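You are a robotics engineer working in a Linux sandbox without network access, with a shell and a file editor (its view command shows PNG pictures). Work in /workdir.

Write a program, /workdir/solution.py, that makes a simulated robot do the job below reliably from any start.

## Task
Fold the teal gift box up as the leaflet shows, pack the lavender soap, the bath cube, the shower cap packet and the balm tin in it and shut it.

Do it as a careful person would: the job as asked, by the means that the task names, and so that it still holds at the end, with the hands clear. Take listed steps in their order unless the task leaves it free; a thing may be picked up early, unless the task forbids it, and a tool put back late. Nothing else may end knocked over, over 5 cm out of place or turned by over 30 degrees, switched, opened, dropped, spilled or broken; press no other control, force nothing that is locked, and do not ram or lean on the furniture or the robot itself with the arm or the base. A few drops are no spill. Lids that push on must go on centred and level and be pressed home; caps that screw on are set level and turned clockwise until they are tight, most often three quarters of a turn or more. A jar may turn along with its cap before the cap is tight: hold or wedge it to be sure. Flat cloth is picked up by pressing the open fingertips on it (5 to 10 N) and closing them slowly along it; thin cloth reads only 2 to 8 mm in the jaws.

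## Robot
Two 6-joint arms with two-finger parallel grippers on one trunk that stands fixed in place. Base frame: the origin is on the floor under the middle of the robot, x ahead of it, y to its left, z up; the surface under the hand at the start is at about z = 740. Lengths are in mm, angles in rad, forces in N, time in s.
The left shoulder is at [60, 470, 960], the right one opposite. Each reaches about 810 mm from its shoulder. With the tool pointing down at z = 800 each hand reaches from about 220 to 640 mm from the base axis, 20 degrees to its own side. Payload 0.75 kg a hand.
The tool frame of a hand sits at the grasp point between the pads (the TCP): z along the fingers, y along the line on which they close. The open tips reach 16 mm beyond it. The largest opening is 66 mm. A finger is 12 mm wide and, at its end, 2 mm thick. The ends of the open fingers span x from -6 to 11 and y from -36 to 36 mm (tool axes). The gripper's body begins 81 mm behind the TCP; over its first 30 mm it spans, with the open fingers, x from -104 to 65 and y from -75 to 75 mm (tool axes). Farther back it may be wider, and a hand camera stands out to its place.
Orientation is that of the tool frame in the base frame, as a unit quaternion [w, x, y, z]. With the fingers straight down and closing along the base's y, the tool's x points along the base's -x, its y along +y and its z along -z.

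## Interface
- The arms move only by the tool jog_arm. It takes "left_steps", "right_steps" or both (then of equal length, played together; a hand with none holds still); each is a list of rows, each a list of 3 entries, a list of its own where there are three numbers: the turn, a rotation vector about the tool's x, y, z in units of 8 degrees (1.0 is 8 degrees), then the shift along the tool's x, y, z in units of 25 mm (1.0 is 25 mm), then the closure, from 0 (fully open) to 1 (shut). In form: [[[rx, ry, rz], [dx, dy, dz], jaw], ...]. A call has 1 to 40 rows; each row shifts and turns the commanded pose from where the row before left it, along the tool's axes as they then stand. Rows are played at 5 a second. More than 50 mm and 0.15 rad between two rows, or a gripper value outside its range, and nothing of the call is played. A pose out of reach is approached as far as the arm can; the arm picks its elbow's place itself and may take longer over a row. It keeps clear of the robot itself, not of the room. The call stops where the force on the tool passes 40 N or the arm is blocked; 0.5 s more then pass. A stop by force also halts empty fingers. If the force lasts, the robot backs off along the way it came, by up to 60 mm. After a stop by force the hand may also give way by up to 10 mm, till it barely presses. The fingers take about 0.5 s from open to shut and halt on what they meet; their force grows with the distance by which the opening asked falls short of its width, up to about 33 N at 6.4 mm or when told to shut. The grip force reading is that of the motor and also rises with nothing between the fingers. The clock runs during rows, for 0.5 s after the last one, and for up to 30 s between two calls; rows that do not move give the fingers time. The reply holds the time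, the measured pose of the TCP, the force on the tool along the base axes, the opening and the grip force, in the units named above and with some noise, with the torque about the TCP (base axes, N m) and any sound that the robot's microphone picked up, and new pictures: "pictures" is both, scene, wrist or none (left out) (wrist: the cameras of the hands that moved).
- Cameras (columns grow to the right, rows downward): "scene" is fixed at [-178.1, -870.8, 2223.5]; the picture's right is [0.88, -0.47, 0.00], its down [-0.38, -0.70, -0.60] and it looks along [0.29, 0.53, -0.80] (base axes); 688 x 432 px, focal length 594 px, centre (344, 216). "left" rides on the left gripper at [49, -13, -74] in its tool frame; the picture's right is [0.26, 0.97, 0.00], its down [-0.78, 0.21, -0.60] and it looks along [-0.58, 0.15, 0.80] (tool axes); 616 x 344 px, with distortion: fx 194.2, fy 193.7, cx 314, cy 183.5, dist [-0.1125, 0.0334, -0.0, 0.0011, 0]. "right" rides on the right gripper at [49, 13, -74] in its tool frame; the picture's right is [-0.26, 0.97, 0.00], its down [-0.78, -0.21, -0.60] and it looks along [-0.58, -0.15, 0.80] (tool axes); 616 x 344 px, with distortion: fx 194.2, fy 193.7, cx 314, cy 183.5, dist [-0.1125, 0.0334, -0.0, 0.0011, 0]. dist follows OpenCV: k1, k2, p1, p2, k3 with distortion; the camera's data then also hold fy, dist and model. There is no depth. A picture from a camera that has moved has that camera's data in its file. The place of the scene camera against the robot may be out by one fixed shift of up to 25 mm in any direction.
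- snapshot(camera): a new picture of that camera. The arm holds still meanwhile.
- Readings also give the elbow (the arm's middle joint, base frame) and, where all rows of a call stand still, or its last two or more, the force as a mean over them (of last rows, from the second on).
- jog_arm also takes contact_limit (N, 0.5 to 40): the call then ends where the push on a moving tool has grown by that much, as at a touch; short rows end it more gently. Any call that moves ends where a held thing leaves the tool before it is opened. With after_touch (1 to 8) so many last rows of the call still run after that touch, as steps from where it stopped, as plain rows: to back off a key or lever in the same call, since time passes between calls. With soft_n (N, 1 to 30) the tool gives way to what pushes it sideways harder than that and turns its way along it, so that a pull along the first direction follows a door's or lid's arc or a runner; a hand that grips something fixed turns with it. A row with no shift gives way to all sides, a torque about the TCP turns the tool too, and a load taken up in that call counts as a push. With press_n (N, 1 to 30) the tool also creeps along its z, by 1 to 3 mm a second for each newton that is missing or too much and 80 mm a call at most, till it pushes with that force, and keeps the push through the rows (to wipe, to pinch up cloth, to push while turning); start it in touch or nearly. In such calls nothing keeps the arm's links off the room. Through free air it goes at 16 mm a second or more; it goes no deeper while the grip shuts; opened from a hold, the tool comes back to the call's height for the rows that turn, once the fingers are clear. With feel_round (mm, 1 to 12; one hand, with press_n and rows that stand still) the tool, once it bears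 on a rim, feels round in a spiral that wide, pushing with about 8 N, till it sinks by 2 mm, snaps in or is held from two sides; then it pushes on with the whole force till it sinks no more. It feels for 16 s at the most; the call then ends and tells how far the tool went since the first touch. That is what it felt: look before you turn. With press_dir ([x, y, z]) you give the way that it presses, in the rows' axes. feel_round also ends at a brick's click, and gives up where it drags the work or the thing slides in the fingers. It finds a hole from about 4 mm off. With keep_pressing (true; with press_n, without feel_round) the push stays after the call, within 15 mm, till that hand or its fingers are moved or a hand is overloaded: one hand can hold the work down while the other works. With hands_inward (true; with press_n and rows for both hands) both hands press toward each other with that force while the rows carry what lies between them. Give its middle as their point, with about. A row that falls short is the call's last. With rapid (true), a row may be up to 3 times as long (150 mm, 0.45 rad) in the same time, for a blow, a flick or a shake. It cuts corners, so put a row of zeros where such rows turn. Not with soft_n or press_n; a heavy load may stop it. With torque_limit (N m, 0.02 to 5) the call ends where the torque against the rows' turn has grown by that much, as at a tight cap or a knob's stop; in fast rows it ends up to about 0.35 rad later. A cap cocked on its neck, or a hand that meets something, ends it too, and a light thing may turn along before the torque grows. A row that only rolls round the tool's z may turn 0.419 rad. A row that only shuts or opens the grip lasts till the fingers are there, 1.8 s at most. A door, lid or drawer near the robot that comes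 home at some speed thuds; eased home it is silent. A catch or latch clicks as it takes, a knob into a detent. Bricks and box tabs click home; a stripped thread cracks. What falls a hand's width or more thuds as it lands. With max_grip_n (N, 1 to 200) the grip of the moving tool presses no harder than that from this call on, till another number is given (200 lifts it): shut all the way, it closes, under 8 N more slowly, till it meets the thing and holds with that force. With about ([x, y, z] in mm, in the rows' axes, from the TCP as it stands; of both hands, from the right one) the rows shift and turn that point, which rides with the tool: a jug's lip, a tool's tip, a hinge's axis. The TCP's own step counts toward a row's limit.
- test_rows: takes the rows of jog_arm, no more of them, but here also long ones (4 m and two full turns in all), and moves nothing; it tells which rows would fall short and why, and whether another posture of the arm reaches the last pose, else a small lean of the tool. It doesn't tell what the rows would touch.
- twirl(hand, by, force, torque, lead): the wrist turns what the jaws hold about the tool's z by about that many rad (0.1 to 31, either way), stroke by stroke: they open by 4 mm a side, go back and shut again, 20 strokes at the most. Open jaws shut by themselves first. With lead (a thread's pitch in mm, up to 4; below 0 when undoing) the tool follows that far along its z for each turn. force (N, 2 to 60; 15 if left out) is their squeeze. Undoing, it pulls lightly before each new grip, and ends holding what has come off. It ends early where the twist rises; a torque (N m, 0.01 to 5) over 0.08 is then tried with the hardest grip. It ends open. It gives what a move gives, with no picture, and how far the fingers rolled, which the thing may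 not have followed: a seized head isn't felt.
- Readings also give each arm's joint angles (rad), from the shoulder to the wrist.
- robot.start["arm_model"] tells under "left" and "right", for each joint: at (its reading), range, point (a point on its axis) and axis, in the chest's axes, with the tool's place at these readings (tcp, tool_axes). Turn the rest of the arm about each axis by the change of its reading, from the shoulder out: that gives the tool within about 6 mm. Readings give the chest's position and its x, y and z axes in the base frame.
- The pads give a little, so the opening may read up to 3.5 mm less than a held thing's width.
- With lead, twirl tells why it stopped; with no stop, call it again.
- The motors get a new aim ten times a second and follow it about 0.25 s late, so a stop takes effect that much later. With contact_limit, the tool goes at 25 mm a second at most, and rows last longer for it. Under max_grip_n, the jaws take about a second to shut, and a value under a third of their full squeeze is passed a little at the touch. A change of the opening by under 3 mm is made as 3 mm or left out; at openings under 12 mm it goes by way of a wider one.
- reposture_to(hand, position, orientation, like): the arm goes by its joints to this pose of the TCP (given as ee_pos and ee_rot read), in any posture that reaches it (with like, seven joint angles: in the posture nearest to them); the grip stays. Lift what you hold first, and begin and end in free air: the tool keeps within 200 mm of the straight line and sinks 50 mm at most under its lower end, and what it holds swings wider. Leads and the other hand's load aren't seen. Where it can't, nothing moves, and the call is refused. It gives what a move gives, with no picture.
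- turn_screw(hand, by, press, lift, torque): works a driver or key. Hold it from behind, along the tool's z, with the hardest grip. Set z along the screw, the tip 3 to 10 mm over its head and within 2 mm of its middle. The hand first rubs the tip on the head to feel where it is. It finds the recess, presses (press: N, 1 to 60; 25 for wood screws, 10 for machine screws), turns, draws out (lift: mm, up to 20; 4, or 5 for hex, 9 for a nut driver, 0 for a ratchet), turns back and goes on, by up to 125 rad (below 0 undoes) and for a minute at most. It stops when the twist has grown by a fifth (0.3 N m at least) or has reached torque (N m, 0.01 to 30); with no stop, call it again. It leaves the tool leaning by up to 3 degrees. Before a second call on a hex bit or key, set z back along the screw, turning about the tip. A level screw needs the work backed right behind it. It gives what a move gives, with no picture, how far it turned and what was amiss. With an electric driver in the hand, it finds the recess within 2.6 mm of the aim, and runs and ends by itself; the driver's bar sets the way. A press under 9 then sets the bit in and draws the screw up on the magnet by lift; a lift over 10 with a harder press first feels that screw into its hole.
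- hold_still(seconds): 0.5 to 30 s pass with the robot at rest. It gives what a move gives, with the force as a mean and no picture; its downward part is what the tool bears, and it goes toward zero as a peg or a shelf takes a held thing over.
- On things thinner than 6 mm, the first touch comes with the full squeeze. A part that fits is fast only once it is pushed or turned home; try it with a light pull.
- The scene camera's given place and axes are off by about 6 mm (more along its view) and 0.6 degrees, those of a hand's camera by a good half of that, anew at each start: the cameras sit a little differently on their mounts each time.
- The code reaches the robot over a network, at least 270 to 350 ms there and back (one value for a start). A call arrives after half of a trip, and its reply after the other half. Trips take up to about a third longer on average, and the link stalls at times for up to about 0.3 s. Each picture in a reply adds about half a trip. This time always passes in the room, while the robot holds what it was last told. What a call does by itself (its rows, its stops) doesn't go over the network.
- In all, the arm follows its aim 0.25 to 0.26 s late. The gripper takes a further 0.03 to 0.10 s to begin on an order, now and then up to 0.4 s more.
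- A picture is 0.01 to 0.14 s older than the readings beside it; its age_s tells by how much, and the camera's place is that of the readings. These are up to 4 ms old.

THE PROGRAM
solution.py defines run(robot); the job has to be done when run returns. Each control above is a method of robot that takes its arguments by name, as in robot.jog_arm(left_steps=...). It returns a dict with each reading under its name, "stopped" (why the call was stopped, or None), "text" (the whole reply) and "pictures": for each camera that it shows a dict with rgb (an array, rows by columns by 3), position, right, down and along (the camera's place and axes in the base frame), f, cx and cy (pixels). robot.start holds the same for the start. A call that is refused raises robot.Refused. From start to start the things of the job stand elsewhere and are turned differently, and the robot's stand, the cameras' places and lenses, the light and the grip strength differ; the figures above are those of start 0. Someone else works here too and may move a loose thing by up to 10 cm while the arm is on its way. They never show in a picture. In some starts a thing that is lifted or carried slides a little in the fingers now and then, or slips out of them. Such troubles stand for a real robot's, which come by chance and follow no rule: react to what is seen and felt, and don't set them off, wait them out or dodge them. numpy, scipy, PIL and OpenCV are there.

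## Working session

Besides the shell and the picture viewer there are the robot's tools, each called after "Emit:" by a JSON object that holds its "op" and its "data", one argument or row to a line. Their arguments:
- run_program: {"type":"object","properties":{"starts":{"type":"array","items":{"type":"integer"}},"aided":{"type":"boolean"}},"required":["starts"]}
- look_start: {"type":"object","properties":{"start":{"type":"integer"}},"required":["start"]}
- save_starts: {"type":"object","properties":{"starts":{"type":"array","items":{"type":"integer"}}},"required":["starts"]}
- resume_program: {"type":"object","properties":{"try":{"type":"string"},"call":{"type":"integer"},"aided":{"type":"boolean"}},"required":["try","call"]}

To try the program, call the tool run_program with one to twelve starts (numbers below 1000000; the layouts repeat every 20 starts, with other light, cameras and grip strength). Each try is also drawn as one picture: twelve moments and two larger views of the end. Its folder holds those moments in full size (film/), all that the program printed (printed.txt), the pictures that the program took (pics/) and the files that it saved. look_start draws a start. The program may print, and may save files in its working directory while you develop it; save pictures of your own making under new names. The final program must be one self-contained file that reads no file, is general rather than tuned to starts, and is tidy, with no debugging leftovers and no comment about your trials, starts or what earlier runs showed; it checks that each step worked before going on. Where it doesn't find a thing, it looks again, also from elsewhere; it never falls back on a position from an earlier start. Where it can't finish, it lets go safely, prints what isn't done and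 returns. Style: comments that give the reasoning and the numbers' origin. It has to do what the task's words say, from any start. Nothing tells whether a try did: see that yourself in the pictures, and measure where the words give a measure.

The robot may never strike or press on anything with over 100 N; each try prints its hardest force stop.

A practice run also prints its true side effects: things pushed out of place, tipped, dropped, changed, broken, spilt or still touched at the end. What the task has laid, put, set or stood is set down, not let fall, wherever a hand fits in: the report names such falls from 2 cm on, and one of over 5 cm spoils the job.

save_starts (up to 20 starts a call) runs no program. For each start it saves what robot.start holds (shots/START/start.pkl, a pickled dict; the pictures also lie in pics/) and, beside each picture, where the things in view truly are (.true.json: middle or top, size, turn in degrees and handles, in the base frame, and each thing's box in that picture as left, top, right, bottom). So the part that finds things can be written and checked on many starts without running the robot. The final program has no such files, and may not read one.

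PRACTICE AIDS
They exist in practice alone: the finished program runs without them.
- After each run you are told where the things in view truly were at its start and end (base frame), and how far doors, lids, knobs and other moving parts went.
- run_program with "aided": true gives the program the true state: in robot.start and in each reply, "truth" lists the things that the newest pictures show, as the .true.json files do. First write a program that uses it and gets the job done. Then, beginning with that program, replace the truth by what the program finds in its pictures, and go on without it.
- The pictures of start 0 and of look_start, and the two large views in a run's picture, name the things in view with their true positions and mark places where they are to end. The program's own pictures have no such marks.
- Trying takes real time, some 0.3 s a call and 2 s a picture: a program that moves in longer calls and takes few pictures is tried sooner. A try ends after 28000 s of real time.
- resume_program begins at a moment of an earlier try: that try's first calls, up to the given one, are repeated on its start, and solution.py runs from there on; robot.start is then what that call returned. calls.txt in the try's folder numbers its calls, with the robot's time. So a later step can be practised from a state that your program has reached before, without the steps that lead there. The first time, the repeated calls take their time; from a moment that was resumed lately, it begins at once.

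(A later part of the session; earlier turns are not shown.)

```bash
cd /workdir; cat src/80_main.py src/90_run.py
```

```text
# --------------------------------------------------------------------------
# The job.  Each stage does one thing toward its end and looks at the outcome;
# it is called until it finds that nothing is left to do.
# --------------------------------------------------------------------------
FRONT_PLACE, BACK_PLACE, TRAY_PLACE = (395, 50), (385, -15), (390, 58)      # where the hands reach what they work on


class Job(Packer):
    def __init__(self, robot):
        super().__init__(robot)
        self.extra = dict.fromkeys(CREASES, 0.0)    # by how much farther a crease has to go than foreseen
        self.attempts = dict.fromkeys(ITEMS, 0)
        self.pinches = self.pushes = 0
        self.shaken = False

    def get_ready(self):
        self.calibrate()
        self.take_sides()
        return True

    def in_the_way(self, item):
        """On the blank, where it will lie, in the lane of the hands at its ends, or at the limit of reach."""
        x, y = item.place[0], item.place[1] * self.front.side
        reach = min(np.linalg.norm((item.place - S)[:2]) for S in SHOULDER.values())
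        return self.ground(item.place) > TABLE_Z or (-410 < y < 315 and x < 615) or (-465 < y < 415 and 300 < x < 490) \
            or reach > 585

    def set_aside(self, item):
        others = [other.place for other in self.items.values() if other is not item]
        spots = [np.array([x, y * np.sign(item.place[1]), TABLE_Z]) for x, y in ((540, 450), (410, 510), (310, 510), (520, 555))]
        free = [p for p in spots if all(np.linalg.norm(p - other) > 85 for other in others)]
        spot = min(free or spots, key=lambda p: np.linalg.norm(p - item.place))
        self.move_item(item.name, [frame(Rz(yaw), spot) for yaw in (0, np.pi)])

    def clear_table(self):
        self.find_missing()
        crowding = [item for item in self.items.values() if self.in_the_way(item)]
        if not crowding:
            return True
        self.set_aside(max(crowding, key=lambda item: abs(item.place[1])))

    def start_crease(self, arm, name, place=0, lean=0):
        """Whether the pinch catches hangs on a fraction of a degree of roll, so each attempt has another."""
        moved = 'inner' if name == 'top' else name
        bias = (0.2, 0.6, -0.2)[self.pinches % 3] + max(self.box.angles[moved], 0) / 3
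        self.lift_from_flat(arm, Crease(self.box, name, arm, place, lean), bias)
        self.see(arm, {moved: (0, 12, 40)})
        self.pinches = self.pinches + 1 if self.box.angles[moved] < 12 else 0

    def side_up(self, near):
        """Under 86 degrees a side's ears would stand proud of the front wall."""
        name, arm, lean = self.named('side', near), self.front, 0 if near else 8
        angle = self.box.angles[name]
        if angle > 86.5:
            return True
        if angle < 12:
            self.bring(415 if near else 385, 48, within=12)
            self.park(self.back)
            return self.start_crease(arm, name, -55, lean)
        if angle > 70:
            self.extra[name] += (89.5 - angle) / KEPT
        self.hold(self.back, (-40 if near else 45) * self.near, 62)
        self.sweep(arm, Crease(self.box, name, arm, -55, lean), angle, min(92 / KEPT + self.extra[name], 172))
        # So far over, the ears meet the end walls and bend back a little.
        self.see(arm, {name: (angle - 5, 89, 104), 'ear_f' + name[-1]: (-45, -12, 3), 'ear_b' + name[-1]: (-45, -12, 3)})

    def ear_in(self, part, near):
        """The front ears have to fit between the two front walls; the back ones must let the back wall stand."""
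        name, rest = self.named(part, near), 87 if part == 'ear_f' else 93
        angle = self.box.angles[name]
        if angle > rest - 4:
            return True
        if angle > 60:
            self.extra[name] += (rest - angle) / KEPT
        arm, holder, y = (self.front, self.back, 115) if part == 'ear_f' else (self.back, self.front, -115)
        self.bring(*(FRONT_PLACE if part == 'ear_f' else BACK_PLACE), within=15)
        if np.linalg.norm(apply(inv(self.box.pose) @ holder.goal, TIP) - (0, y, CARD)) > 15:
            self.park(arm)
            self.hold(holder, 0, y)
        self.twist_ear(arm, name, min(rest / KEPT + self.extra[name], 172))
        self.see(arm, {name: (angle - 10, rest, 108), 'side' + name[-1]: self.about('side' + name[-1], 6)})

    def front_up(self):
        arm, angles = self.front, self.box.angles
        if angles['front'] > 25:
            return True
        self.bring(390, 62)
        if self.back.goal[2, 3] > TABLE_Z + 30:
            self.park(arm)
            self.hold(self.back, 0, 55, opening=16)
        if angles['inner'] + 2 * angles['front'] < 9:
            return self.start_crease(arm, 'top')
        self.raise_wall(arm, 'inner', 88, 1)
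        self.see(arm, {'front': (0, 42, 60), 'inner': (0, 12, 40)})

    def inner_wall_in(self):
        """The inner wall is bent first: pushing on an unbroken crease would only lay the front wall over."""
        arm = self.front
        if 'click' in self.heard and self.box.angles['front'] > 82:
            return True
        self.heard = ''
        if self.box.angles['inner'] < 45:
            self.park(self.back)
            self.bend(arm, 'inner', pinched_at((0, -168), (-0.3 * self.near, 1, 0), (self.near, 0, 0)),
                      {'front': 20, 'top': 20, 'inner': 105}, {'front': 38, 'top': 8, 'inner': 58})
            self.see(arm, {'inner': (5, 66, 95), 'front': (10, 35, 55)})
            return False
        self.park(arm)
        self.hold(self.back, 0, 55, opening=16)
        self.roll_front(arm)
        self.press_tabs(arm, self.back)
        if 'click' in self.heard:
            self.box = self.box.but({'front': 89, 'top': 87, 'inner': 93, 'ear_f+': 90, 'ear_f-': 90})
            self.see(arm, {'front': (45, 89, 92)})
        else:
            self.see(arm, {'front': (30, 55, 92), 'top': (0, 35, 88), 'inner': (50, 80, 110)})

    def steady(self, opening=0):
        """The front hand keeps the box in its place while the other works on the lid."""
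        self.bring(*TRAY_PLACE, within=24)
        if self.front.goal[2, 3] > TABLE_Z + 30 or self.front.opening != opening:
            self.park(self.back, self.front)
            self.hold_floor(self.front, opening)

    def back_up(self):
        """Under the lid's weight the back wall sinks to about 38 degrees; the shut lid will hold it upright."""
        arm, angles = self.back, self.box.angles
        if angles['back'] > 24:
            return True
        self.steady()
        if angles['flap'] + 5 * angles['back'] < 12:
            return self.start_crease(arm, 'flap')
        self.raise_wall(arm, 'flap', 102, DWELL)
        self.see(arm, {'back': (0, 37, 60), 'lid': (-4, 2, 12), 'flap': (0, 20, 45)})

    def see_wing(self, name, likely):
        wing = (self.box.angles[name] - 10, likely, likely + 15)
        self.see(self.back, {name: wing, 'back': self.about('back', 10), 'lid': self.about('lid', 5), 'flap': (-5, 10, 35)})

    def wing_in(self, near):
        """Past square, a wing goes down inside its side by itself."""
        name = self.named('wing', near)
        s, angle = 1 if name[-1] == '+' else -1, self.box.angles[name]
        if angle > 92:
            return True
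        if not self.back_up():
            return False
        self.steady(OPEN)
        if angle < 45:
            grasp = pinched_at((s * 124, 245), (-s * 0.1, -1, 0), (self.near, 0, 0))
            self.bend(self.back, name, grasp, {name: 112}, {name: 66}, run_in=110)
            self.see_wing(name, 66)
        else:
            self.squeeze(self.back, name)
            self.see_wing(name, 97)

    def flap_in(self):
        """The hand can turn 146 degrees, so the lid is lowered for it.  What spring the flap keeps will hold the lid shut."""
        if self.box.angles['flap'] > 70:
            return True
        self.steady()
        grasp = pinched_at((-25 * self.near, 308), (-0.3 * self.near, -1, 0), (self.near, 0, 0))
        self.bend(self.back, 'flap', grasp, {'back': 10, 'lid': 0, 'flap': 136}, {'back': 25, 'lid': 0, 'flap': 80})
        self.see(self.back, {'flap': (0, 80, 95), 'back': (0, 17, 40), 'lid': self.about('lid', 5)})

    def slot(self, item):
        """Two columns, a short item in front of a long one in each, clear of the flap's way, the ears and the wings.

        The box stands nearer to the front hand, so what comes from that side goes in the far column."""
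        far = item.place[1] * self.front.side > 0
        y = 60 - item.size[0] / 2 if item.size[0] > 50 else -50 + item.size[0] / 2
        slots = [self.box.pose @ frame(None, (x * self.near, y, CARD)) for x in ((-36, 36) if far else (36, -36))]
        others = [other.pose for other in self.items.values() if other is not item]
        return next((T for T in slots if all(apart(T, other)[0] > 40 for other in others)), slots[0])

    def is_packed(self, item):
        """Set down, not fallen, and clear of wings and flap.  If it cannot be shifted, lying within the walls has to do."""
        x, y, _ = apply(inv(self.box.pose), item.points()).T
        if self.attempts[item.name] > 3:
            return np.abs(x).max() < 98 and np.abs(y).max() < 80
        return item.name not in self.fallen and np.abs(x).max() < 78 and -60 < y.min() and y.max() < 72

    def pack(self):
        self.find_missing()
        item = next((self.items[name] for name in ITEMS if not self.is_packed(self.items[name])), None)
        if item is None:
            return True
        self.attempts[item.name] += 1
        goals = [self.slot(item) @ frame(Rz(yaw)) for yaw in (np.pi / 2, -np.pi / 2)]
        try:
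            self.plan_move(item, goals)
        except Failed:
            return self.set_aside(item)     # no one grasp suits both where it lies and its slot
        self.move_item(item.name, goals)

    def shut_lid(self):
        """A lid whose flap has missed springs wide open.  One that seems nearly shut only needs another push."""
        gape = 180 - self.box.angles['back'] - self.box.angles['lid']
        if gape < 4 + 2 * self.pushes:      # teal on teal, the edges are only found within some degrees
            return True
        if gape < 25:
            self.pushes += 1
            self.press_lid(self.front)
        else:
            self.bring(*TRAY_PLACE, within=24)
            self.park(self.back, self.front)
            self.raise_lid(self.back, self.front)
            self.see(self.front, {'lid': (20, 48, 70), 'back': (80, 90, 92), 'flap': self.about('flap', 25)})
            self.tuck_in(self.front, self.back)
        self.box = self.box.but({'back': 88, 'lid': 92, 'flap': 88})
        self.park(self.front, self.back)
        self.wait(DWELL)
        self.see(self.front, {'lid': (20, 91, 96), 'back': (35, 88, 91), 'flap': (0, 88, 100)})

    def stages(self):
        """What each stage is for, the stage, and the creases that it moves; the folds are in the leaflet's order."""
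        yield 'the blank is not found', self.get_ready, []
        yield 'the table is not cleared for folding', self.clear_table, []
        both = (False, True)
        for near in both:
            yield 'the sides are not up', partial(self.side_up, near), [self.named('side', near)]
        for part, near in product(('ear_f', 'ear_b'), both):
            yield 'the ears are not in', partial(self.ear_in, part, near), [self.named(part, near)]
        yield 'the front wall is not up', self.front_up, ['front', 'inner']
        yield 'the inner wall is not locked', self.inner_wall_in, ['front', 'inner']
        yield 'the back wall is not up', self.back_up, ['back', 'flap']
        for near in both:
            yield 'the wings are not in', partial(self.wing_in, near), [self.named('wing', near), 'back']
        yield 'the flap is not in', self.flap_in, ['flap', 'back']
        yield 'not everything is packed', self.pack, []
        yield 'the lid is not shut', self.shut_lid, ['lid', 'back']

    def let_go(self):
        """Open what grips, draw both hands off and park them."""
        for arm in self.arms.values():
            gripping = arm.width > arm.opening + 0.5 or not arm.aim_known
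            path = Path(arm).to(push=0, opening=max(arm.width, 45) if gripping else None, rows=3)
            for move in (lambda: self.play(path.back(30), max_grip_n=200), lambda: self.park(arm)):
                with suppress(Failed, self.robot.Refused):
                    move()

    def finish(self, stage, creases):
        """Call a stage until it is done; after a mishap, start afresh from what the cameras show."""
        mishaps = 0
        for _ in range(25):
            try:
                if mishaps and self.box and self.shaken:
                    self.see(self.back if {'back', 'flap'} & set(creases) else self.front,
                             {n: (-45 if 'ear' in n else -15, self.box.angles[n], 108) for n in creases})
                self.shaken = False
                if stage():
                    return True
            except (Failed, self.robot.Refused) as mishap:
                print('Trying again:', mishap)
                mishaps, self.shaken = mishaps + 1, True
                if mishaps > 7:
                    break
                self.let_go()
        return False


def run(robot):
    job = Job(robot)
    for lack, stage, creases in job.stages():
        if not job.finish(stage, creases):
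            print('Not done: %s, nor is what comes after it.' % lack)
            job.let_go()
            return
    job.park(job.front, job.back)
    print('The box is folded, packed and shut.')
```

```bash
cd /workdir; cat src/60_eyes.py src/30_box.py
```

```text
# --------------------------------------------------------------------------
# Getting about and looking
# --------------------------------------------------------------------------
UP = np.array([0, 0, 1.0])
TRAVEL_Z = TABLE_Z + 95     # fingertips pass over standing walls at this height
LEAFLET_X = 600             # the leaflet stands behind the work, from about here on


def leaning(lean, toward):
    """Fingers down, with the wrist leaning `lean` degrees toward the side that the camera is on."""
    return tool_axes(-UP * np.cos(rad(lean)) - np.asarray(toward) * np.sin(rad(lean)), toward)


def joint_room(arm, poses):
    """Least distance (rad) of the joints from their limits along a course.

    The shoulder counts fourfold: near full reach it needs little angle for much way."""
    q, room = USUAL_WRIST, np.inf
    for T in poses:
        q = arm.joints(T, q)
        if q is None:
            return -np.inf
        room = min(room, (q - Q_LOW).min(), ((Q_HIGH - q) * (1, 4, 1, 1, 1, 1)).min())
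    return room


class Station(Rig):
    """The robot together with what it knows about its cameras and the things on the table."""

    def __init__(self, robot):
        super().__init__(robot)
        self.scene_pose, self.box, self.items = None, None, {}
        self.rng = np.random.default_rng(0)
        self.mounts = {h: inv(fk(h, self.arms[h].q)) @ View(h, self.picture(h)).given for h in HANDS}

    def other(self, arm):
        return self.arms[HANDS[arm.name == 'left']]

    # -- moving in free air ---------------------------------------------------
    def obstacles(self, but=None):
        points = [apply(item.pose, block_points(item.block)) for name, item in self.items.items() if name != but]
        return np.vstack(points + [carried(self.box.frames(), RIM_PANEL, RIM_POINT) if self.box else UP * TABLE_Z])

    def ground(self, place):
        """Height of the table, or of the card that lies on it, at a place."""
        hits = panel_hits(self.box.frames(), np.r_[place[:2], TABLE_Z + 300], -UP[None])[0]
        return min(TABLE_Z + 300 + CARD / 2 - hits[np.isfinite(hits)], default=TABLE_Z)

    def room(self, arm, T, opening, obstacles):
        """Gap between a hand at T and whatever is nearest to it."""
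        if joint_room(arm, [T]) < 0.01:
            return -np.inf
        other = self.other(arm)
        return min(clearance(T, opening, obstacles), gap_to_platform(T, opening),
                   gap_between_hands(T, opening, other.goal, other.opening),
                   gap_to_forearm(T, other.name, other.goal), gap_to_forearm(other.goal, arm.name, T))

    def drawn_back(self, T):
        """The pose at travel height from which the hand comes down to T: back along its lean, away from the other hand."""
        slant = np.clip(T[1, 2] / min(T[2, 2], -0.01), -0.7, 0.7)
        return shifted(T, np.array([0, slant, 1]) * max(0, TRAVEL_Z - apply(T, TIP)[2]))

    def rise(self, path):
        if path.end[2].any():
            path.to(push=0, rows=2).by(UP * 6, rows=2)
        return path.to(self.drawn_back(path.end[0]), speed=100)

    def route(self, arm, T, opening):
        """Up, across at a height that clears everything, and down to T.  Returns the path and the least gap on the way across."""
        obstacles, best, most = self.obstacles(), None, -np.inf
        for extra in (0, 35, 70, 110):
            path = self.rise(Path(arm)).by(UP * extra, 120)
            first, above = len(path.steps), shifted(self.drawn_back(T), UP * extra)
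            if joint_room(arm, [path.end[0]]) < 0 or joint_room(arm, [above]) < 0:
                break
            path.swing(above, opening)
            room = min(self.room(arm, pose, width, obstacles) for pose, width, _ in path.steps[first:])
            if room > most + 1:
                best, most = path.to(self.drawn_back(T), 120).to(T, 90), room
            if room > 12:
                break
        return best, most

    def go_over(self, arm, T, opening):
        """A free hand comes to rest within 2 mm or so; far more than that means that the aim has strayed."""
        for _ in range(2):
            if not arm.aim_known:
                self.play(self.rise(Path(arm)))
                self.regain_aim(arm)
            path, _ = self.route(arm, T, opening)
            if path is None:
                raise Failed('the %s hand cannot reach %s' % (arm.name, T[:3, 3].round()))
            self.play(path, learn=True)
            if apart(arm.pose, T)[0] < 6:
                return
            arm.aim_known = False

    def park(self, *arms):
        for arm in arms:
            if apart(arm.goal, rest_pose(arm.name))[0] > 5:
                self.go_over(arm, rest_pose(arm.name), OPEN)
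                self.regain_aim(arm)

    # -- pictures ---------------------------------------------------------------
    def picture(self, camera):
        return self.robot.snapshot(camera=camera)['pictures'][camera]

    def look(self, *cameras):
        """New pictures, with the cameras where they truly are."""
        views = [View(name, self.picture(name)) for name in cameras]
        for view in views:
            if view.name != 'scene':
                arm = self.arms[view.name]
                view.q = ik(arm.name, view.given @ inv(self.mounts[arm.name]), arm.q)
                view.pose = camera_pose(arm.name, view.q, self.mounts[arm.name], (arm.offset, arm.base, arm.mount))
            elif self.scene_pose is not None:
                view.pose = self.scene_pose
        return views

    def calibrate(self):
        """Find the blank and, on it, the errors of the arms and cameras."""
        arms = self.arms.values()
        for arm in arms:
            self.regain_aim(arm)
        self.play(*[Path(arm).swing(rest_pose(arm.name), OPEN) for arm in arms])
        (before, *others), views = self.look('scene', *HANDS), []
        middle = apply(find_blank([before] + others), (0, 60, 0))
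        for arm in arms:
            for T in calibration_poses(arm.name, middle, 7, self.rng):
                self.play(Path(arm).swing(T), learn=True)
                views += self.look(arm.name)
            self.play(Path(arm).swing(rest_pose(arm.name)), learn=True)
        after, = self.look('scene')
        found, blank = fit_calibration(views, self.mounts, find_blank([after] + views))
        before.pose = locate_camera(after, Box(blank), (20, 12, 6, 3, 3))[0]
        if apart(track_box([before], Box(blank), {}).pose, blank)[0] > 5:
            raise Failed('the blank was moved while it was measured')
        self.box, self.scene_pose = Box(blank), before.pose
        for arm in arms:
            arm.offset, arm.base, arm.mount = found[arm.name]
            arm.goal = arm.pose

    def about(self, name, doubt):
        angle = self.box.angles[name]
        return angle - doubt, angle, angle + doubt

    def vantage(self, arm, view, what, used):
        """A new pose for the hand, with the way there free, from which its camera tells most about a crease or the place."""
        panel = 'floor' if what in PLACE else what
        middle = apply(self.box.frames()[panel], np.r_[PANELS[panel][3].mean(0), 0])
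        boxes = [self.box] if what in PLACE else [self.box.but({what: a}) for a in self.about(what, 6)]
        mount, obstacles, options = self.mounts[arm.name] @ arm.mount, self.obstacles(), []
        for lean, distance, toward in product((8, 35), (180, 240), COMPASS[::3]):
            R = leaning(lean, np.r_[toward, 0])
            sight = R @ unit(TIP + (18, 0, 0) - mount[:3, 3])       # just over the fingertips
            T = frame(R, middle - sight * distance - R @ mount[:3, 3])
            if joint_room(arm, [T]) > 0.4 and all(apart(T, U)[0] > 50 for U in used) and self.room(arm, T, OPEN, obstacles) > 25 \
                    and apply(T, block_points(gripper_blocks(OPEN)))[:, 0].max() < LEAFLET_X:
                options.append((min(telling(view, box, what, T @ mount) for box in boxes), T))
        options.sort(key=lambda option: -option[0])
        return next((T for merit, T in options[:5] if merit > 0.5 and self.route(arm, T, OPEN)[1] > 8), None)

    def see(self, arm, loose=None):
        """Bring the model of the box up to date; `loose` is as for track_box.

        While the pictures leave something unconfirmed, the hand looks again from where that shows best."""
        loose, guess = loose or {}, self.box
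        needs = {name: 2.0 for name, (low, _, high) in loose.items() if high - low > 20} | dict.fromkeys(PLACE, 5.0)
        views, used = self.look('scene', arm.name), [arm.goal]
        for looks_left in (3, 2, 1, 0):
            self.box = track_box(views, guess, loose)
            if agreement(views[0], self.box) < 0.65:
                best = max(recover_box(views, guess, loose), key=partial(agreement, views[0]))
                if agreement(views[0], best) > agreement(views[0], self.box) + 0.1:
                    self.box = guess = best
                    loose = {n: (min(low, best.angles[n] - 5), best.angles[n], high) for n, (low, _, high) in loose.items()}
            met = {what: sum(telling(view, self.box, what) for view in views[1:]) / need for what, need in needs.items()}
            poses = (self.vantage(arm, views[-1], what, used) for what in sorted(met, key=met.get) if looks_left and met[what] < 1)
            T = next((T for T in poses if T is not None), None)
            if T is None:
                return views
            self.go_over(arm, T, OPEN)
            views, used = views + self.look(arm.name), used + [T]

    def search(self):
        """Pictures of the table: from where the cameras are, then from more and more other places."""
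        yield from self.look('scene', *HANDS)
        for x, y, lean in ((380, 380, 28), (330, 420, 3), (400, 130, 10), (480, 250, 25)):
            for arm in self.arms.values():
                self.go_over(arm, frame(leaning(lean, (-1, 0, 0)), (x, y * arm.side, 940)), OPEN)
                yield from self.look(arm.name)
                if y < 200:
                    self.park(arm)

    def find_missing(self):
        """Look for the items whose place is not known."""
        pictures = self.search()
        while missing := [name for name in ITEMS if name not in self.items]:
            view = next(pictures, None)
            if view is None:
                raise Failed('the %s is nowhere to be seen' % missing[0])
            for name in missing:
                item, misfit = spot_item(view, name, self.ground)
                if misfit < 3.5:
                    self.items[name] = item

# --------------------------------------------------------------------------
# The box, as rigid panels on hinges.  Box frame: origin on the table under
# the middle of the floor, +y toward the lid.  Outlines (mm) were measured on
# the flat blank; names end in + or - for the side in x.
# --------------------------------------------------------------------------
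CARD = 1.9


def _panels():
    def both(half):
        return half + [(-x, y) for x, y in half[::-1]]

    # name: (parent, point on the hinge, axis about which it folds up, outline)
    table = {
        'floor': (None, (0, 0), (1, 0), both([(96, -79.5), (96, 79.5)])),
        'front': ('floor', (0, -79.5), (-1, 0), both([(95.5, -131.5), (95.5, -79.5)])),
        'top': ('front', (0, -131.5), (-1, 0), both([(94, -136.5), (94, -131.5)])),
        'inner': ('top', (0, -136.5), (-1, 0), both([(91, -187.5), (93.7, -136.5)])),
        'back': ('floor', (0, 79.5), (1, 0), both([(95.5, 79.5), (95.5, 131.5)])),
        'lid': ('back', (0, 131.5), (1, 0), both([(93, 131.5), (93, 283.6)])),
        'flap': ('lid', (0, 283.6), (1, 0), both([(88.2, 283.6), (76.6, 328)])),
    }
    for s, tag in ((1, '+'), (-1, '-')):
        def mirrored(points):
            return [(s * x, y) for x, y in points][::s]

        table['side' + tag] = ('floor', (96 * s, 0), (0, -s), mirrored([(96, -77), (148, -77), (148, 77), (96, 77)]))
        table['ear_f' + tag] = ('side' + tag, (122 * s, -77), (-1, 0), mirrored(
            [(98, -137.8), (136.6, -137.8), (146.6, -117.6), (146.6, -77), (98, -77)]))
        table['ear_b' + tag] = ('side' + tag, (122 * s, 77), (1, 0), mirrored(
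            [(98, 77), (146.6, 77), (146.6, 113.7), (136.6, 133.8), (98, 133.8)]))
        table['wing' + tag] = ('lid', (93 * s, 208), (0, -s), mirrored(
            [(93, 135.6), (108.2, 141.2), (123, 157.8), (137.5, 184.8), (137.5, 261.1), (93, 278.8)]))
    return {name: (parent, np.r_[point, CARD / 2], np.r_[axis, 0.0], np.array(outline, float))
            for name, (parent, point, axis, outline) in table.items()}


PANELS = _panels()
NAMES = list(PANELS)
CREASES = NAMES[1:]


class Box:
    """Pose of the floor and the angle (degrees) of each crease."""

    def __init__(self, pose, angles=None):
        self.pose = pose
        self.angles = dict.fromkeys(CREASES, 0.0)
        self.angles.update(angles or {})

    def but(self, changes=None, pose=None):
        return Box(self.pose if pose is None else pose, {**self.angles, **(changes or {})})

    def frames(self):
        """For each panel, the transform from its place in the flat blank to the base frame."""
        out = {'floor': self.pose}
        for name in CREASES:
            parent, point, axis, _ = PANELS[name]
            R = rotm(axis * rad(self.angles[name]))
            out[name] = out[parent] @ frame(R, point - R @ point)
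        return out


RIM_STEP = 6.0


def _edge_samples():
    """Points along the panels' rims: panel, point, outward direction, and whether it is a hinge."""
    rows = []
    hinges = [(NAMES.index(n), NAMES.index(PANELS[n][0]), PANELS[n][1][:2], PANELS[n][2][:2]) for n in CREASES]
    for i, name in enumerate(NAMES):
        outline = PANELS[name][3]
        for a, b in zip(outline, np.roll(outline, -1, 0)):
            length = np.linalg.norm(b - a)
            if length < 8:
                continue
            d = (b - a) / length
            mate = -1
            for child, parent, point, axis in hinges:
                if i in (child, parent) and abs(d @ axis) > 0.999 and abs((a - point) @ [-d[1], d[0]]) < 0.1:
                    mate = child + parent - i
            for u in np.linspace(3, length - 3, int(length / RIM_STEP) + 1):
                p = a + d * u
                tab = name == 'inner' and p[1] < -187 and 36 < abs(p[0]) < 72
                rows.append((i, p[0], p[1] - 2 * tab, d[1], -d[0], mate))
    rows = np.array(rows)
    zero = np.zeros((len(rows), 1))
    return rows[:, 0].astype(int), np.hstack([rows[:, 1:3], zero + CARD / 2]), np.hstack([rows[:, 3:5], zero]), \
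        rows[:, 5].astype(int)


RIM_PANEL, RIM_POINT, RIM_OUT, RIM_MATE = _edge_samples()
# Outlines in six pieces an edge, since the hands' lenses bend straight lines.
OUTLINE_PANEL = np.concatenate([[i] * 6 * len(PANELS[n][3]) for i, n in enumerate(NAMES)])
OUTLINE_POINT = np.array([np.r_[a + (b - a) * k / 6, CARD / 2] for *_, outline in PANELS.values()
                          for a, b in zip(outline, np.roll(outline, -1, 0)) for k in range(6)])


def carried(frames, panels, points):
    """Where points of the flat blank are, given the panel of each."""
    F = np.array([frames[n] for n in NAMES])[panels]
    return np.einsum('nij,nj->ni', F[:, :3, :3], points) + F[:, :3, 3]


def carried_by(name):
    """A panel and all that hang on it."""
    return [name] + [n for child in CREASES if PANELS[child][0] == name for n in carried_by(child)]


RIM_MOVED = {name: np.isin(RIM_PANEL, [NAMES.index(n) for n in carried_by(name)]) for name in NAMES}


def panel_hits(frames, origin, rays):
    """Distance along each ray to each panel (inf where it misses), rays x panels."""
    out = np.full((len(rays), len(NAMES)), np.inf)
    for i, name in enumerate(NAMES):
        back = inv(frames[name])
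        o, d = apply(back, origin), rays @ back[:3, :3].T
        t = (CARD / 2 - o[2]) / np.where(np.abs(d[:, 2]) < 1e-9, 1e-9, d[:, 2])
        p = o[:2] + t[:, None] * d[:, :2]
        outline = PANELS[name][3]
        edge = np.roll(outline, -1, 0) - outline
        normal = np.c_[edge[:, 1], -edge[:, 0]]
        inside = np.all(p @ normal.T <= (outline * normal).sum(1), 1) & (t > 0)
        out[inside, i] = t[inside]
    return out
```

```bash
cd /workdir; cat src/10_geom.py src/15_body.py src/20_motion.py
```

```text
from contextlib import contextmanager, suppress
from functools import partial
from itertools import product

import numpy as np
import cv2
from scipy.optimize import least_squares
from scipy.spatial.transform import Rotation

rad, deg = np.radians, np.degrees
HANDS = ('left', 'right')
TABLE_Z = 740.0


class Failed(Exception):
    """A step could not be done; the text says which."""


# --------------------------------------------------------------------------
# Rigid transforms (4 x 4, mm)
# --------------------------------------------------------------------------
def Rx(a):
    c, s = np.cos(a), np.sin(a)
    return np.array([[1, 0, 0], [0, c, -s], [0, s, c]])


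def Ry(a):
    c, s = np.cos(a), np.sin(a)
    return np.array([[c, 0, s], [0, 1, 0], [-s, 0, c]])


def Rz(a):
    c, s = np.cos(a), np.sin(a)
    return np.array([[c, -s, 0], [s, c, 0], [0, 0, 1]])


def rotm(v):
    return cv2.Rodrigues(np.asarray(v, float))[0]


def rotvec(R):
    return Rotation.from_matrix(R).as_rotvec()


def frame(R=None, p=(0, 0, 0)):
    T = np.eye(4)
    T[:3, 3] = p
    if R is not None:
        T[:3, :3] = R
    return T


def inv(T):
    return frame(T[:3, :3].T, -T[:3, :3].T @ T[:3, 3])


def apply(T, P):
    return np.asarray(P, float) @ T[:3, :3].T + T[:3, 3]


def twist(x):
    """Small motion from six numbers: turn (mrad), shift (mm)."""
    return frame(rotm(np.asarray(x[:3]) / 1000), x[3:6])


def untwist(T):
    return np.r_[rotvec(T[:3, :3]) * 1000, T[:3, 3]]


def shifted(T, d):
    return frame(T[:3, :3], T[:3, 3] + np.asarray(d, float))


def backed(T, distance):
    """A hand's pose, drawn back along its fingers."""
    return shifted(T, -T[:3, 2] * distance)


def blend(A, B, u):
    R = A[:3, :3] @ rotm(rotvec(A[:3, :3].T @ B[:3, :3]) * u)
    return frame(R, A[:3, 3] + (B[:3, 3] - A[:3, 3]) * u)


def apart(A, B):
    """Distance (mm) and angle (rad) between two poses."""
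    cos = (np.trace(A[:3, :3].T @ B[:3, :3]) - 1) / 2
    return np.linalg.norm(A[:3, 3] - B[:3, 3]), np.arccos(np.clip(cos, -1, 1))


def unit(v):
    v = np.asarray(v, float)
    return v / (np.linalg.norm(v, axis=-1, keepdims=True) + 1e-12)


def wrap(a):
    return (a + np.pi) % (2 * np.pi) - np.pi


def yaw_of(T):
    return np.arctan2(T[1, 0], T[0, 0])


def on_table(x, y, yaw):
    return frame(Rz(yaw), (x, y, TABLE_Z))


# --------------------------------------------------------------------------
# Arm kinematics.  Lengths and ranges are those of robot.start["arm_model"],
# turned back to zero angles; the unused third joint is left out.
# --------------------------------------------------------------------------
UPPER_ARM = np.array([59.5, 0, 300.0])
FOREARM, WRIST_TO_TCP = 300.0, 199.8
Q_LOW = np.array([-3.054, -1.815, 0.035, -3.054, -1.832, -3.054])
Q_HIGH = np.array([3.054, 1.2217, 3.106, 3.054, 2.199, 3.054])
SHOULDER = {'left': np.array([60.0, 470, 960]), 'right': np.array([60.0, -470, 960])}
JOINT_SIGN = {'left': np.array([-1, 1, 1, -1, 1, -1]), 'right': np.ones(6)}
DOWN = np.diag([-1.0, 1, -1])


def chain(hand, q):
    """A point on each joint's axis, the axes, and the tool's pose."""
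    R0 = Rz(q[0])
    R1 = R0 @ Ry(q[1])
    R2 = R1 @ Ry(q[2])
    R3 = R2 @ Rz(q[3])
    R4 = R3 @ Ry(q[4])
    R5 = R4 @ Rz(q[5])
    S = SHOULDER[hand]
    E = S + R1 @ UPPER_ARM
    W = E + R2[:, 2] * FOREARM
    axes = np.array([R0[:, 2], R0[:, 1], R0[:, 1], R2[:, 2], R3[:, 1], R4[:, 2]])
    return np.array([S, S, E, W, W, W]), axes, frame(R5, W + R5[:, 2] * WRIST_TO_TCP)


def fk(hand, q):
    return chain(hand, q)[2]


def levers(hand, q):
    """Motion of the TCP (mm) per rad of each joint, 3 x 6."""
    points, axes, T = chain(hand, q)
    return np.cross(axes, T[:3, 3] - points).T


def ik(hand, T, near=None):
    """Elbow-up joint angles for a pose, with the wrist bent the usual way or nearest to `near`; None beyond reach."""
    W = T[:3, 3] - WRIST_TO_TCP * T[:3, 2] - SHOULDER[hand]
    r = np.hypot(W[0], W[1])
    upper, kink = np.hypot(UPPER_ARM[0], UPPER_ARM[2]), np.arctan2(UPPER_ARM[0], UPPER_ARM[2])
    cos = (r * r + W[2] ** 2 - upper ** 2 - FOREARM ** 2) / (2 * upper * FOREARM)
    if abs(cos) > 1:
        return None
    bend = np.arccos(cos)
    q0 = np.arctan2(W[1], W[0])
    q1 = np.arctan2(r, W[2]) - np.arctan2(FOREARM * np.sin(bend), upper + FOREARM * cos) - kink
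    M = (Rz(q0) @ Ry(q1 + bend + kink)).T @ T[:3, :3]
    a, b, c = np.arctan2(M[1, 2], M[0, 2]), np.arccos(np.clip(M[2, 2], -1, 1)), np.arctan2(M[2, 1], -M[2, 0])
    if near is None:
        return np.array([q0, q1, bend + kink, a, b, c])
    wrists = [near[3:] + wrap(np.array(w) - near[3:]) for w in ([a, b, c], [a + np.pi, -b, c + np.pi])]
    return np.r_[q0, q1, bend + kink, min(wrists, key=lambda w: np.abs(w - near[3:]).sum())]


def in_range(q, margin=0.0):
    return q is not None and bool(np.all(q >= Q_LOW + margin) and np.all(q <= Q_HIGH - margin))


def gravity_torque(hand, q):
    """Rough load on each joint (N m) from typical link masses (kg); it sets friction and sag."""
    points, axes, T = chain(hand, q)
    S, E, W = points[1:4]
    links = [(0.8, S + (E - S) * 0.7, 1), (0.32, E + (W - E) * 0.35, 2), (0.41, E + (W - E) * 0.83, 3),
             (0.12, W + T[:3, 2] * 45, 4), (0.85, W + T[:3, 2] * 105 - T[:3, 0] * 25, 5)]
    torque = np.zeros(6)
    for mass, centre, last in links:
        arm = (centre - points)[:last + 1]
        torque[:last + 1] += 9.81e-3 * mass * (arm[:, 0] * axes[:last + 1, 1] - arm[:, 1] * axes[:last + 1, 0])
    return torque



# --------------------------------------------------------------------------
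# The gripper's shape, as blocks (x0, x1, y0, y1, z0, z1) in the tool frame.
# Sizes are the stated ones, filled in from pictures of one hand by the other.
# --------------------------------------------------------------------------
OPEN = 66.0
TIP = np.array([2.5, 0, 15.7])      # middle of the line between the fingertips
TIP_HALF = 4.5                      # half the width of a fingertip
BODY = [(-18, 35, -75, 75, -110, -75),      # rail
        (35, 68, -35, 35, -100, -70),       # camera
        (-125, -30, -25, 25, -160, -100),   # bracket opposite the camera
        (-30, 30, -35, 35, -240, -110)]     # wrist
FINGER = [(-3, 8, 0, 4, 8, 15.7), (-8, 13, 0, 9, -5, 8), (-15, 20, 0, 16, -22, -5), (-27, 32, 0, 27, -75, -22)]
PLATFORM = np.array([(-400, 180, -680, 680, 770, 830)], float)      # the plate that the arms stand on


def gripper_blocks(width, fingers=True):
    blocks = list(BODY)
    for x0, x1, y0, y1, z0, z1 in FINGER if fingers else []:
        blocks += [(x0, x1, width / 2 + y0, width / 2 + y1, z0, z1), (x0, x1, -width / 2 - y1, -width / 2 - y0, z0, z1)]
    return np.array(blocks, float)


def block_points(blocks):
    grid = np.stack(np.meshgrid(*[(0, 0.5, 1)] * 3), -1).reshape(-1, 3)
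    return (blocks[:, None, ::2] + grid * (blocks[:, None, 1::2] - blocks[:, None, ::2])).reshape(-1, 3)


def gap_to_blocks(points, blocks):
    """Least distance from points to blocks; below zero inside one."""
    d = np.maximum(blocks[:, ::2] - points[:, None], points[:, None] - blocks[:, 1::2])
    return (np.linalg.norm(np.maximum(d, 0), axis=2) + np.minimum(d.max(2), 0)).min()


def clearance(T, width, obstacles):
    return gap_to_blocks(apply(inv(T), obstacles), gripper_blocks(width))


def gap_to_platform(T, width=OPEN):
    return gap_to_blocks(apply(T, block_points(gripper_blocks(width))), PLATFORM)


def gap_between_hands(A, width_a, B, width_b):
    a, b = gripper_blocks(width_a), gripper_blocks(width_b)
    return min(gap_to_blocks(apply(inv(B) @ A, block_points(a)), b), gap_to_blocks(apply(inv(A) @ B, block_points(b)), a))


def gap_to_forearm(A, hand, B):
    """From a gripper at A to the forearm, about 35 mm in radius, of the hand that is at B."""
    elbow, wrist = chain(hand, ik(hand, B))[0][2:4]
    return gap_to_blocks(apply(inv(A), np.linspace(elbow, wrist, 8)), np.array(BODY, float)) - 35


def tool_axes(fingers, camera_side):
    """Orientation with the fingers along one direction and the hand's camera toward another."""
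    z = unit(fingers)
    x = unit(np.asarray(camera_side, float) - z * (z @ camera_side))
    return np.array([x, np.cross(z, x), z]).T


def tips_at(R, point, toward=(0, 0, 0), width=0.0):
    """Pose that has the fingertips' lower corners around `point`.

    With `toward`, one fingertip is at the point and the other lies `width` off on that side."""
    side = np.sign(R[:, 1] @ toward) * width / 2
    return frame(R, np.asarray(point, float) + R[:, 1] * side - R @ TIP + (0, 0, TIP_HALF * abs(R[2, 0])))


# --------------------------------------------------------------------------
# Motion.  All poses here are true ones: the readings plus the errors that
# the calibration finds.
# --------------------------------------------------------------------------
STIFFNESS = np.array([43.0, 265, 227, 10, 37, 10])     # N m / rad of the joints
ROW_TIME = 0.2
USUAL_WRIST = np.array([0, 0, 0, 0, 1.2, 0])
NO_LOAD = np.zeros(6)


class Stopped(Failed):
    """The robot cut a move short."""


class Arm:
    def __init__(self, name, reply):
        self.name = name
        self.side = np.sign(SHOULDER[name][1])
        self.offset = np.zeros(6)       # true minus read joint angles
        self.base = np.eye(4)           # slight tilt and shift of the whole arm
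        self.mount = np.eye(4)          # true camera against the camera as given
        self.trim = np.zeros(6)         # learnt rest error of the joints
        self.read(reply)
        self.goal, self.opening, self.load = self.pose, OPEN, NO_LOAD       # what the hand is meant to do
        self.forget_aim()

    def forget_aim(self):
        """After a stop the motors' aim is only known to lie near the readings."""
        self.aim, self.aim_known = self.q.copy(), False

    def read(self, reply):
        coarse = np.array(reply[self.name + '_joint angles'])[[0, 1, 3, 4, 5, 6]] * JOINT_SIGN[self.name]
        # The position is given more finely than the angles, so it corrects them.
        J = levers(self.name, coarse)
        miss = np.array(reply[self.name + '_ee_pos']) - fk(self.name, coarse)[:3, 3]
        self.q = coarse + J.T @ np.linalg.solve(J @ J.T + 1e4 * np.eye(3), miss)
        self.width = reply[self.name + '_width']
        self.felt = np.array(reply[self.name + '_ft_force'])

    @property
    def pose(self):
        return self.base @ fk(self.name, self.q + self.offset)

    def joints(self, T, near=None):
        """Joint readings at which the tool truly has pose T."""
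        q = ik(self.name, inv(self.base) @ T, (self.q if near is None else near) + self.offset)
        return None if q is None else q - self.offset

    def aim_for(self, q, way, load):
        """The aim that brings the soft joints to q, moving in direction `way` (-1..1 each), under a load.

        Sag and dead band (mrad) were fitted to the rest errors after free moves."""
        g = gravity_torque(self.name, q)
        sag = np.array([0, 2.7 * g[1] + 1, 4, 8.5 * g[3], 4 * g[4], 0]) / 1000
        band = np.array([2.5, 6.5 + 1.5 * abs(g[1]), 7.5, 3.3, 5.2, 5]) / 1000
        points, axes, T = chain(self.name, q + self.offset)
        torque = np.cross(axes, T[:3, 3] - points) @ load[:3] + axes @ load[3:]
        return np.clip(q - sag - self.trim + way * band + torque / 1000 / STIFFNESS, Q_LOW + 0.003, Q_HIGH - 0.003)


class Path:
    """Way points for one hand; a step is (pose, opening, load), and one step makes one row."""

    def __init__(self, arm):
        self.arm = arm
        self.steps = []
        self.end = (arm.goal, arm.opening, arm.load)

    def to(self, T=None, speed=60.0, opening=None, push=None, at=None, rows=None):
        """Straight on to T, at `speed` mm/s (a rad of turn counts as 200 mm).

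        `push` is the force (N) that the hand is to put on the work by then, at the point `at`."""
        A, opening0, load0 = self.end
        T = A if T is None else T
        opening = opening0 if opening is None else opening
        load = load0
        if push is not None:
            lever = T[:3, :3] @ TIP if at is None else at - T[:3, 3]
            load = np.r_[np.zeros(3) + push, np.cross(lever, np.zeros(3) + push)]
        length, angle = apart(A, T)
        n = rows or max(1, int(np.ceil(max(length, 200 * angle) / (speed * ROW_TIME))))
        for u in np.arange(1, n + 1) / n:
            self.steps.append((blend(A, T, u), opening0 + (opening - opening0) * u, load0 + (load - load0) * u))
        self.end = self.steps[-1]
        return self

    def by(self, shift, speed=60.0, **more):
        return self.to(shifted(self.end[0], shift), speed, **more)

    def back(self, distance, speed=60.0):
        return self.to(backed(self.end[0], distance), speed)

    def through(self, poses, speed):
        for T in poses:
            self.to(T, speed)
        return self

    def wait(self, rows):
        return self.to(rows=rows)

    def swing(self, T, opening=None, speed=170.0):
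        """On to T along a line that is straight in the joints, for long moves in free air."""
        arm = self.arm
        q0, q1 = ik(arm.name, self.end[0], arm.q), ik(arm.name, T)
        if q1 is None:
            raise Failed('the %s hand cannot reach %s' % (arm.name, T[:3, 3].round()))
        n = int(np.abs((q1 - q0) * [550, 550, 400, 200, 200, 150]).max() / (speed * ROW_TIME)) + 1
        for u in np.arange(1, n + 1) / n:
            self.to(fk(arm.name, q0 + (q1 - q0) * u), opening=opening, push=0, rows=1)
        return self


class Rig:
    def __init__(self, robot):
        self.robot = robot
        self.reply = robot.start
        self.heard = ''
        self.arms = {h: Arm(h, robot.start) for h in HANDS}

    def take(self, reply):
        self.reply = reply
        self.heard += str(reply.get('heard', ''))
        for arm in self.arms.values():
            arm.read(reply)

    def wait(self, seconds):
        self.take(self.robot.hold_still(seconds=seconds))

    def regain_aim(self, arm):
        """Rows count from the motors' aim; one absolute move, in free air, makes it known."""
        T = fk(arm.name, arm.aim)
        x, y, z, w = Rotation.from_matrix(T[:3, :3]).as_quat()
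        like = np.insert(arm.aim * JOINT_SIGN[arm.name], 2, 0.0)
        self.take(self.robot.reposture_to(hand=arm.name, position=T[:3, 3].tolist(), orientation=[w, x, y, z],
                                          like=like.tolist()))
        arm.aim_known = True

    def aims(self, path, rows):
        """Joint aims and openings for a path, drawn out to `rows` rows."""
        arm = path.arm
        steps = path.steps + [path.end] * (rows - len(path.steps))
        q, way, out = arm.q, np.zeros(6), []
        for T, opening, load in steps:
            new = arm.joints(T, q)
            if not in_range(new):
                raise Failed('the %s hand cannot reach %s' % (arm.name, T[:3, 3].round()))
            way = np.clip(way + (new - q) / 0.002, -1, 1)
            q = new
            out.append((arm.aim_for(q, way, load), opening))
        # Two rows let the joints arrive; the last takes the friction lead off, so they do not creep on.
        return out + [out[-1]] * 2 + [(arm.aim_for(q, 0, load), opening)], q, way

    def play(self, *paths, learn=False, **options):
        """Play paths of one or both hands together."""
        rows = max(len(p.steps) for p in paths)
        plans = [self.aims(p, rows) for p in paths]
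        table = []      # per row, the row of each hand
        last = [p.arm.aim for p in paths]
        for k in range(rows + 3):
            new = [plan[0][k] for plan in plans]
            moves = [apart(fk(p.arm.name, a), fk(p.arm.name, b)) for p, a, (b, _) in zip(paths, last, new)]
            parts = int(max(max(d / 45, a / 0.135) for d, a in moves)) + 1     # limits of one row
            for i in range(parts):
                line = []
                for p, a, (b, opening) in zip(paths, last, new):
                    D = inv(fk(p.arm.name, a + (b - a) * i / parts)) @ fk(p.arm.name, a + (b - a) * (i + 1) / parts)
                    line.append([(deg(rotvec(D[:3, :3])) / 8).tolist(), (D[:3, 3] / 25).tolist(),
                                 float(np.clip(1 - opening / OPEN, 0, 1))])
                table.append(line)
            last = [b for b, _ in new]
        for part in np.array_split(np.arange(len(table)), (len(table) + 39) // 40):
            steps = {p.arm.name + '_steps': [table[k][i] for k in part] for i, p in enumerate(paths)}
            self.take(self.robot.jog_arm(**steps, **options))
            if self.reply['stopped'] or any('out of reach' in key for key in self.reply):
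                for p in paths:
                    p.arm.goal, p.arm.opening, p.arm.load = p.arm.pose, p.arm.width, NO_LOAD
                # A stop sets the aim of the resting hand to its readings, too.
                for arm in self.arms.values() if self.reply['stopped'] else [p.arm for p in paths]:
                    arm.forget_aim()
                raise Stopped('a move was cut short: %s' % (self.reply['stopped'] or 'out of reach'))
        for p, (aims, q, way) in zip(paths, plans):
            arm = p.arm
            arm.aim = aims[-1][0]
            arm.goal, arm.opening, arm.load = p.end
            if learn:
                arm.trim = np.clip(arm.trim + 0.2 * np.clip(arm.q - q, -0.01, 0.01) * (np.abs(way) > 0.99), -0.012, 0.012)

    def settle(self, *arms, within=1.2, tries=4):
        """Nudge hands that stand in free air until the readings are on the goal."""
        for _ in range(tries):
            off = [a for a in arms if apart(a.pose, a.goal)[0] > within]
            if not off:
                break
            self.play(*[Path(a).wait(1) for a in off], learn=True)
```

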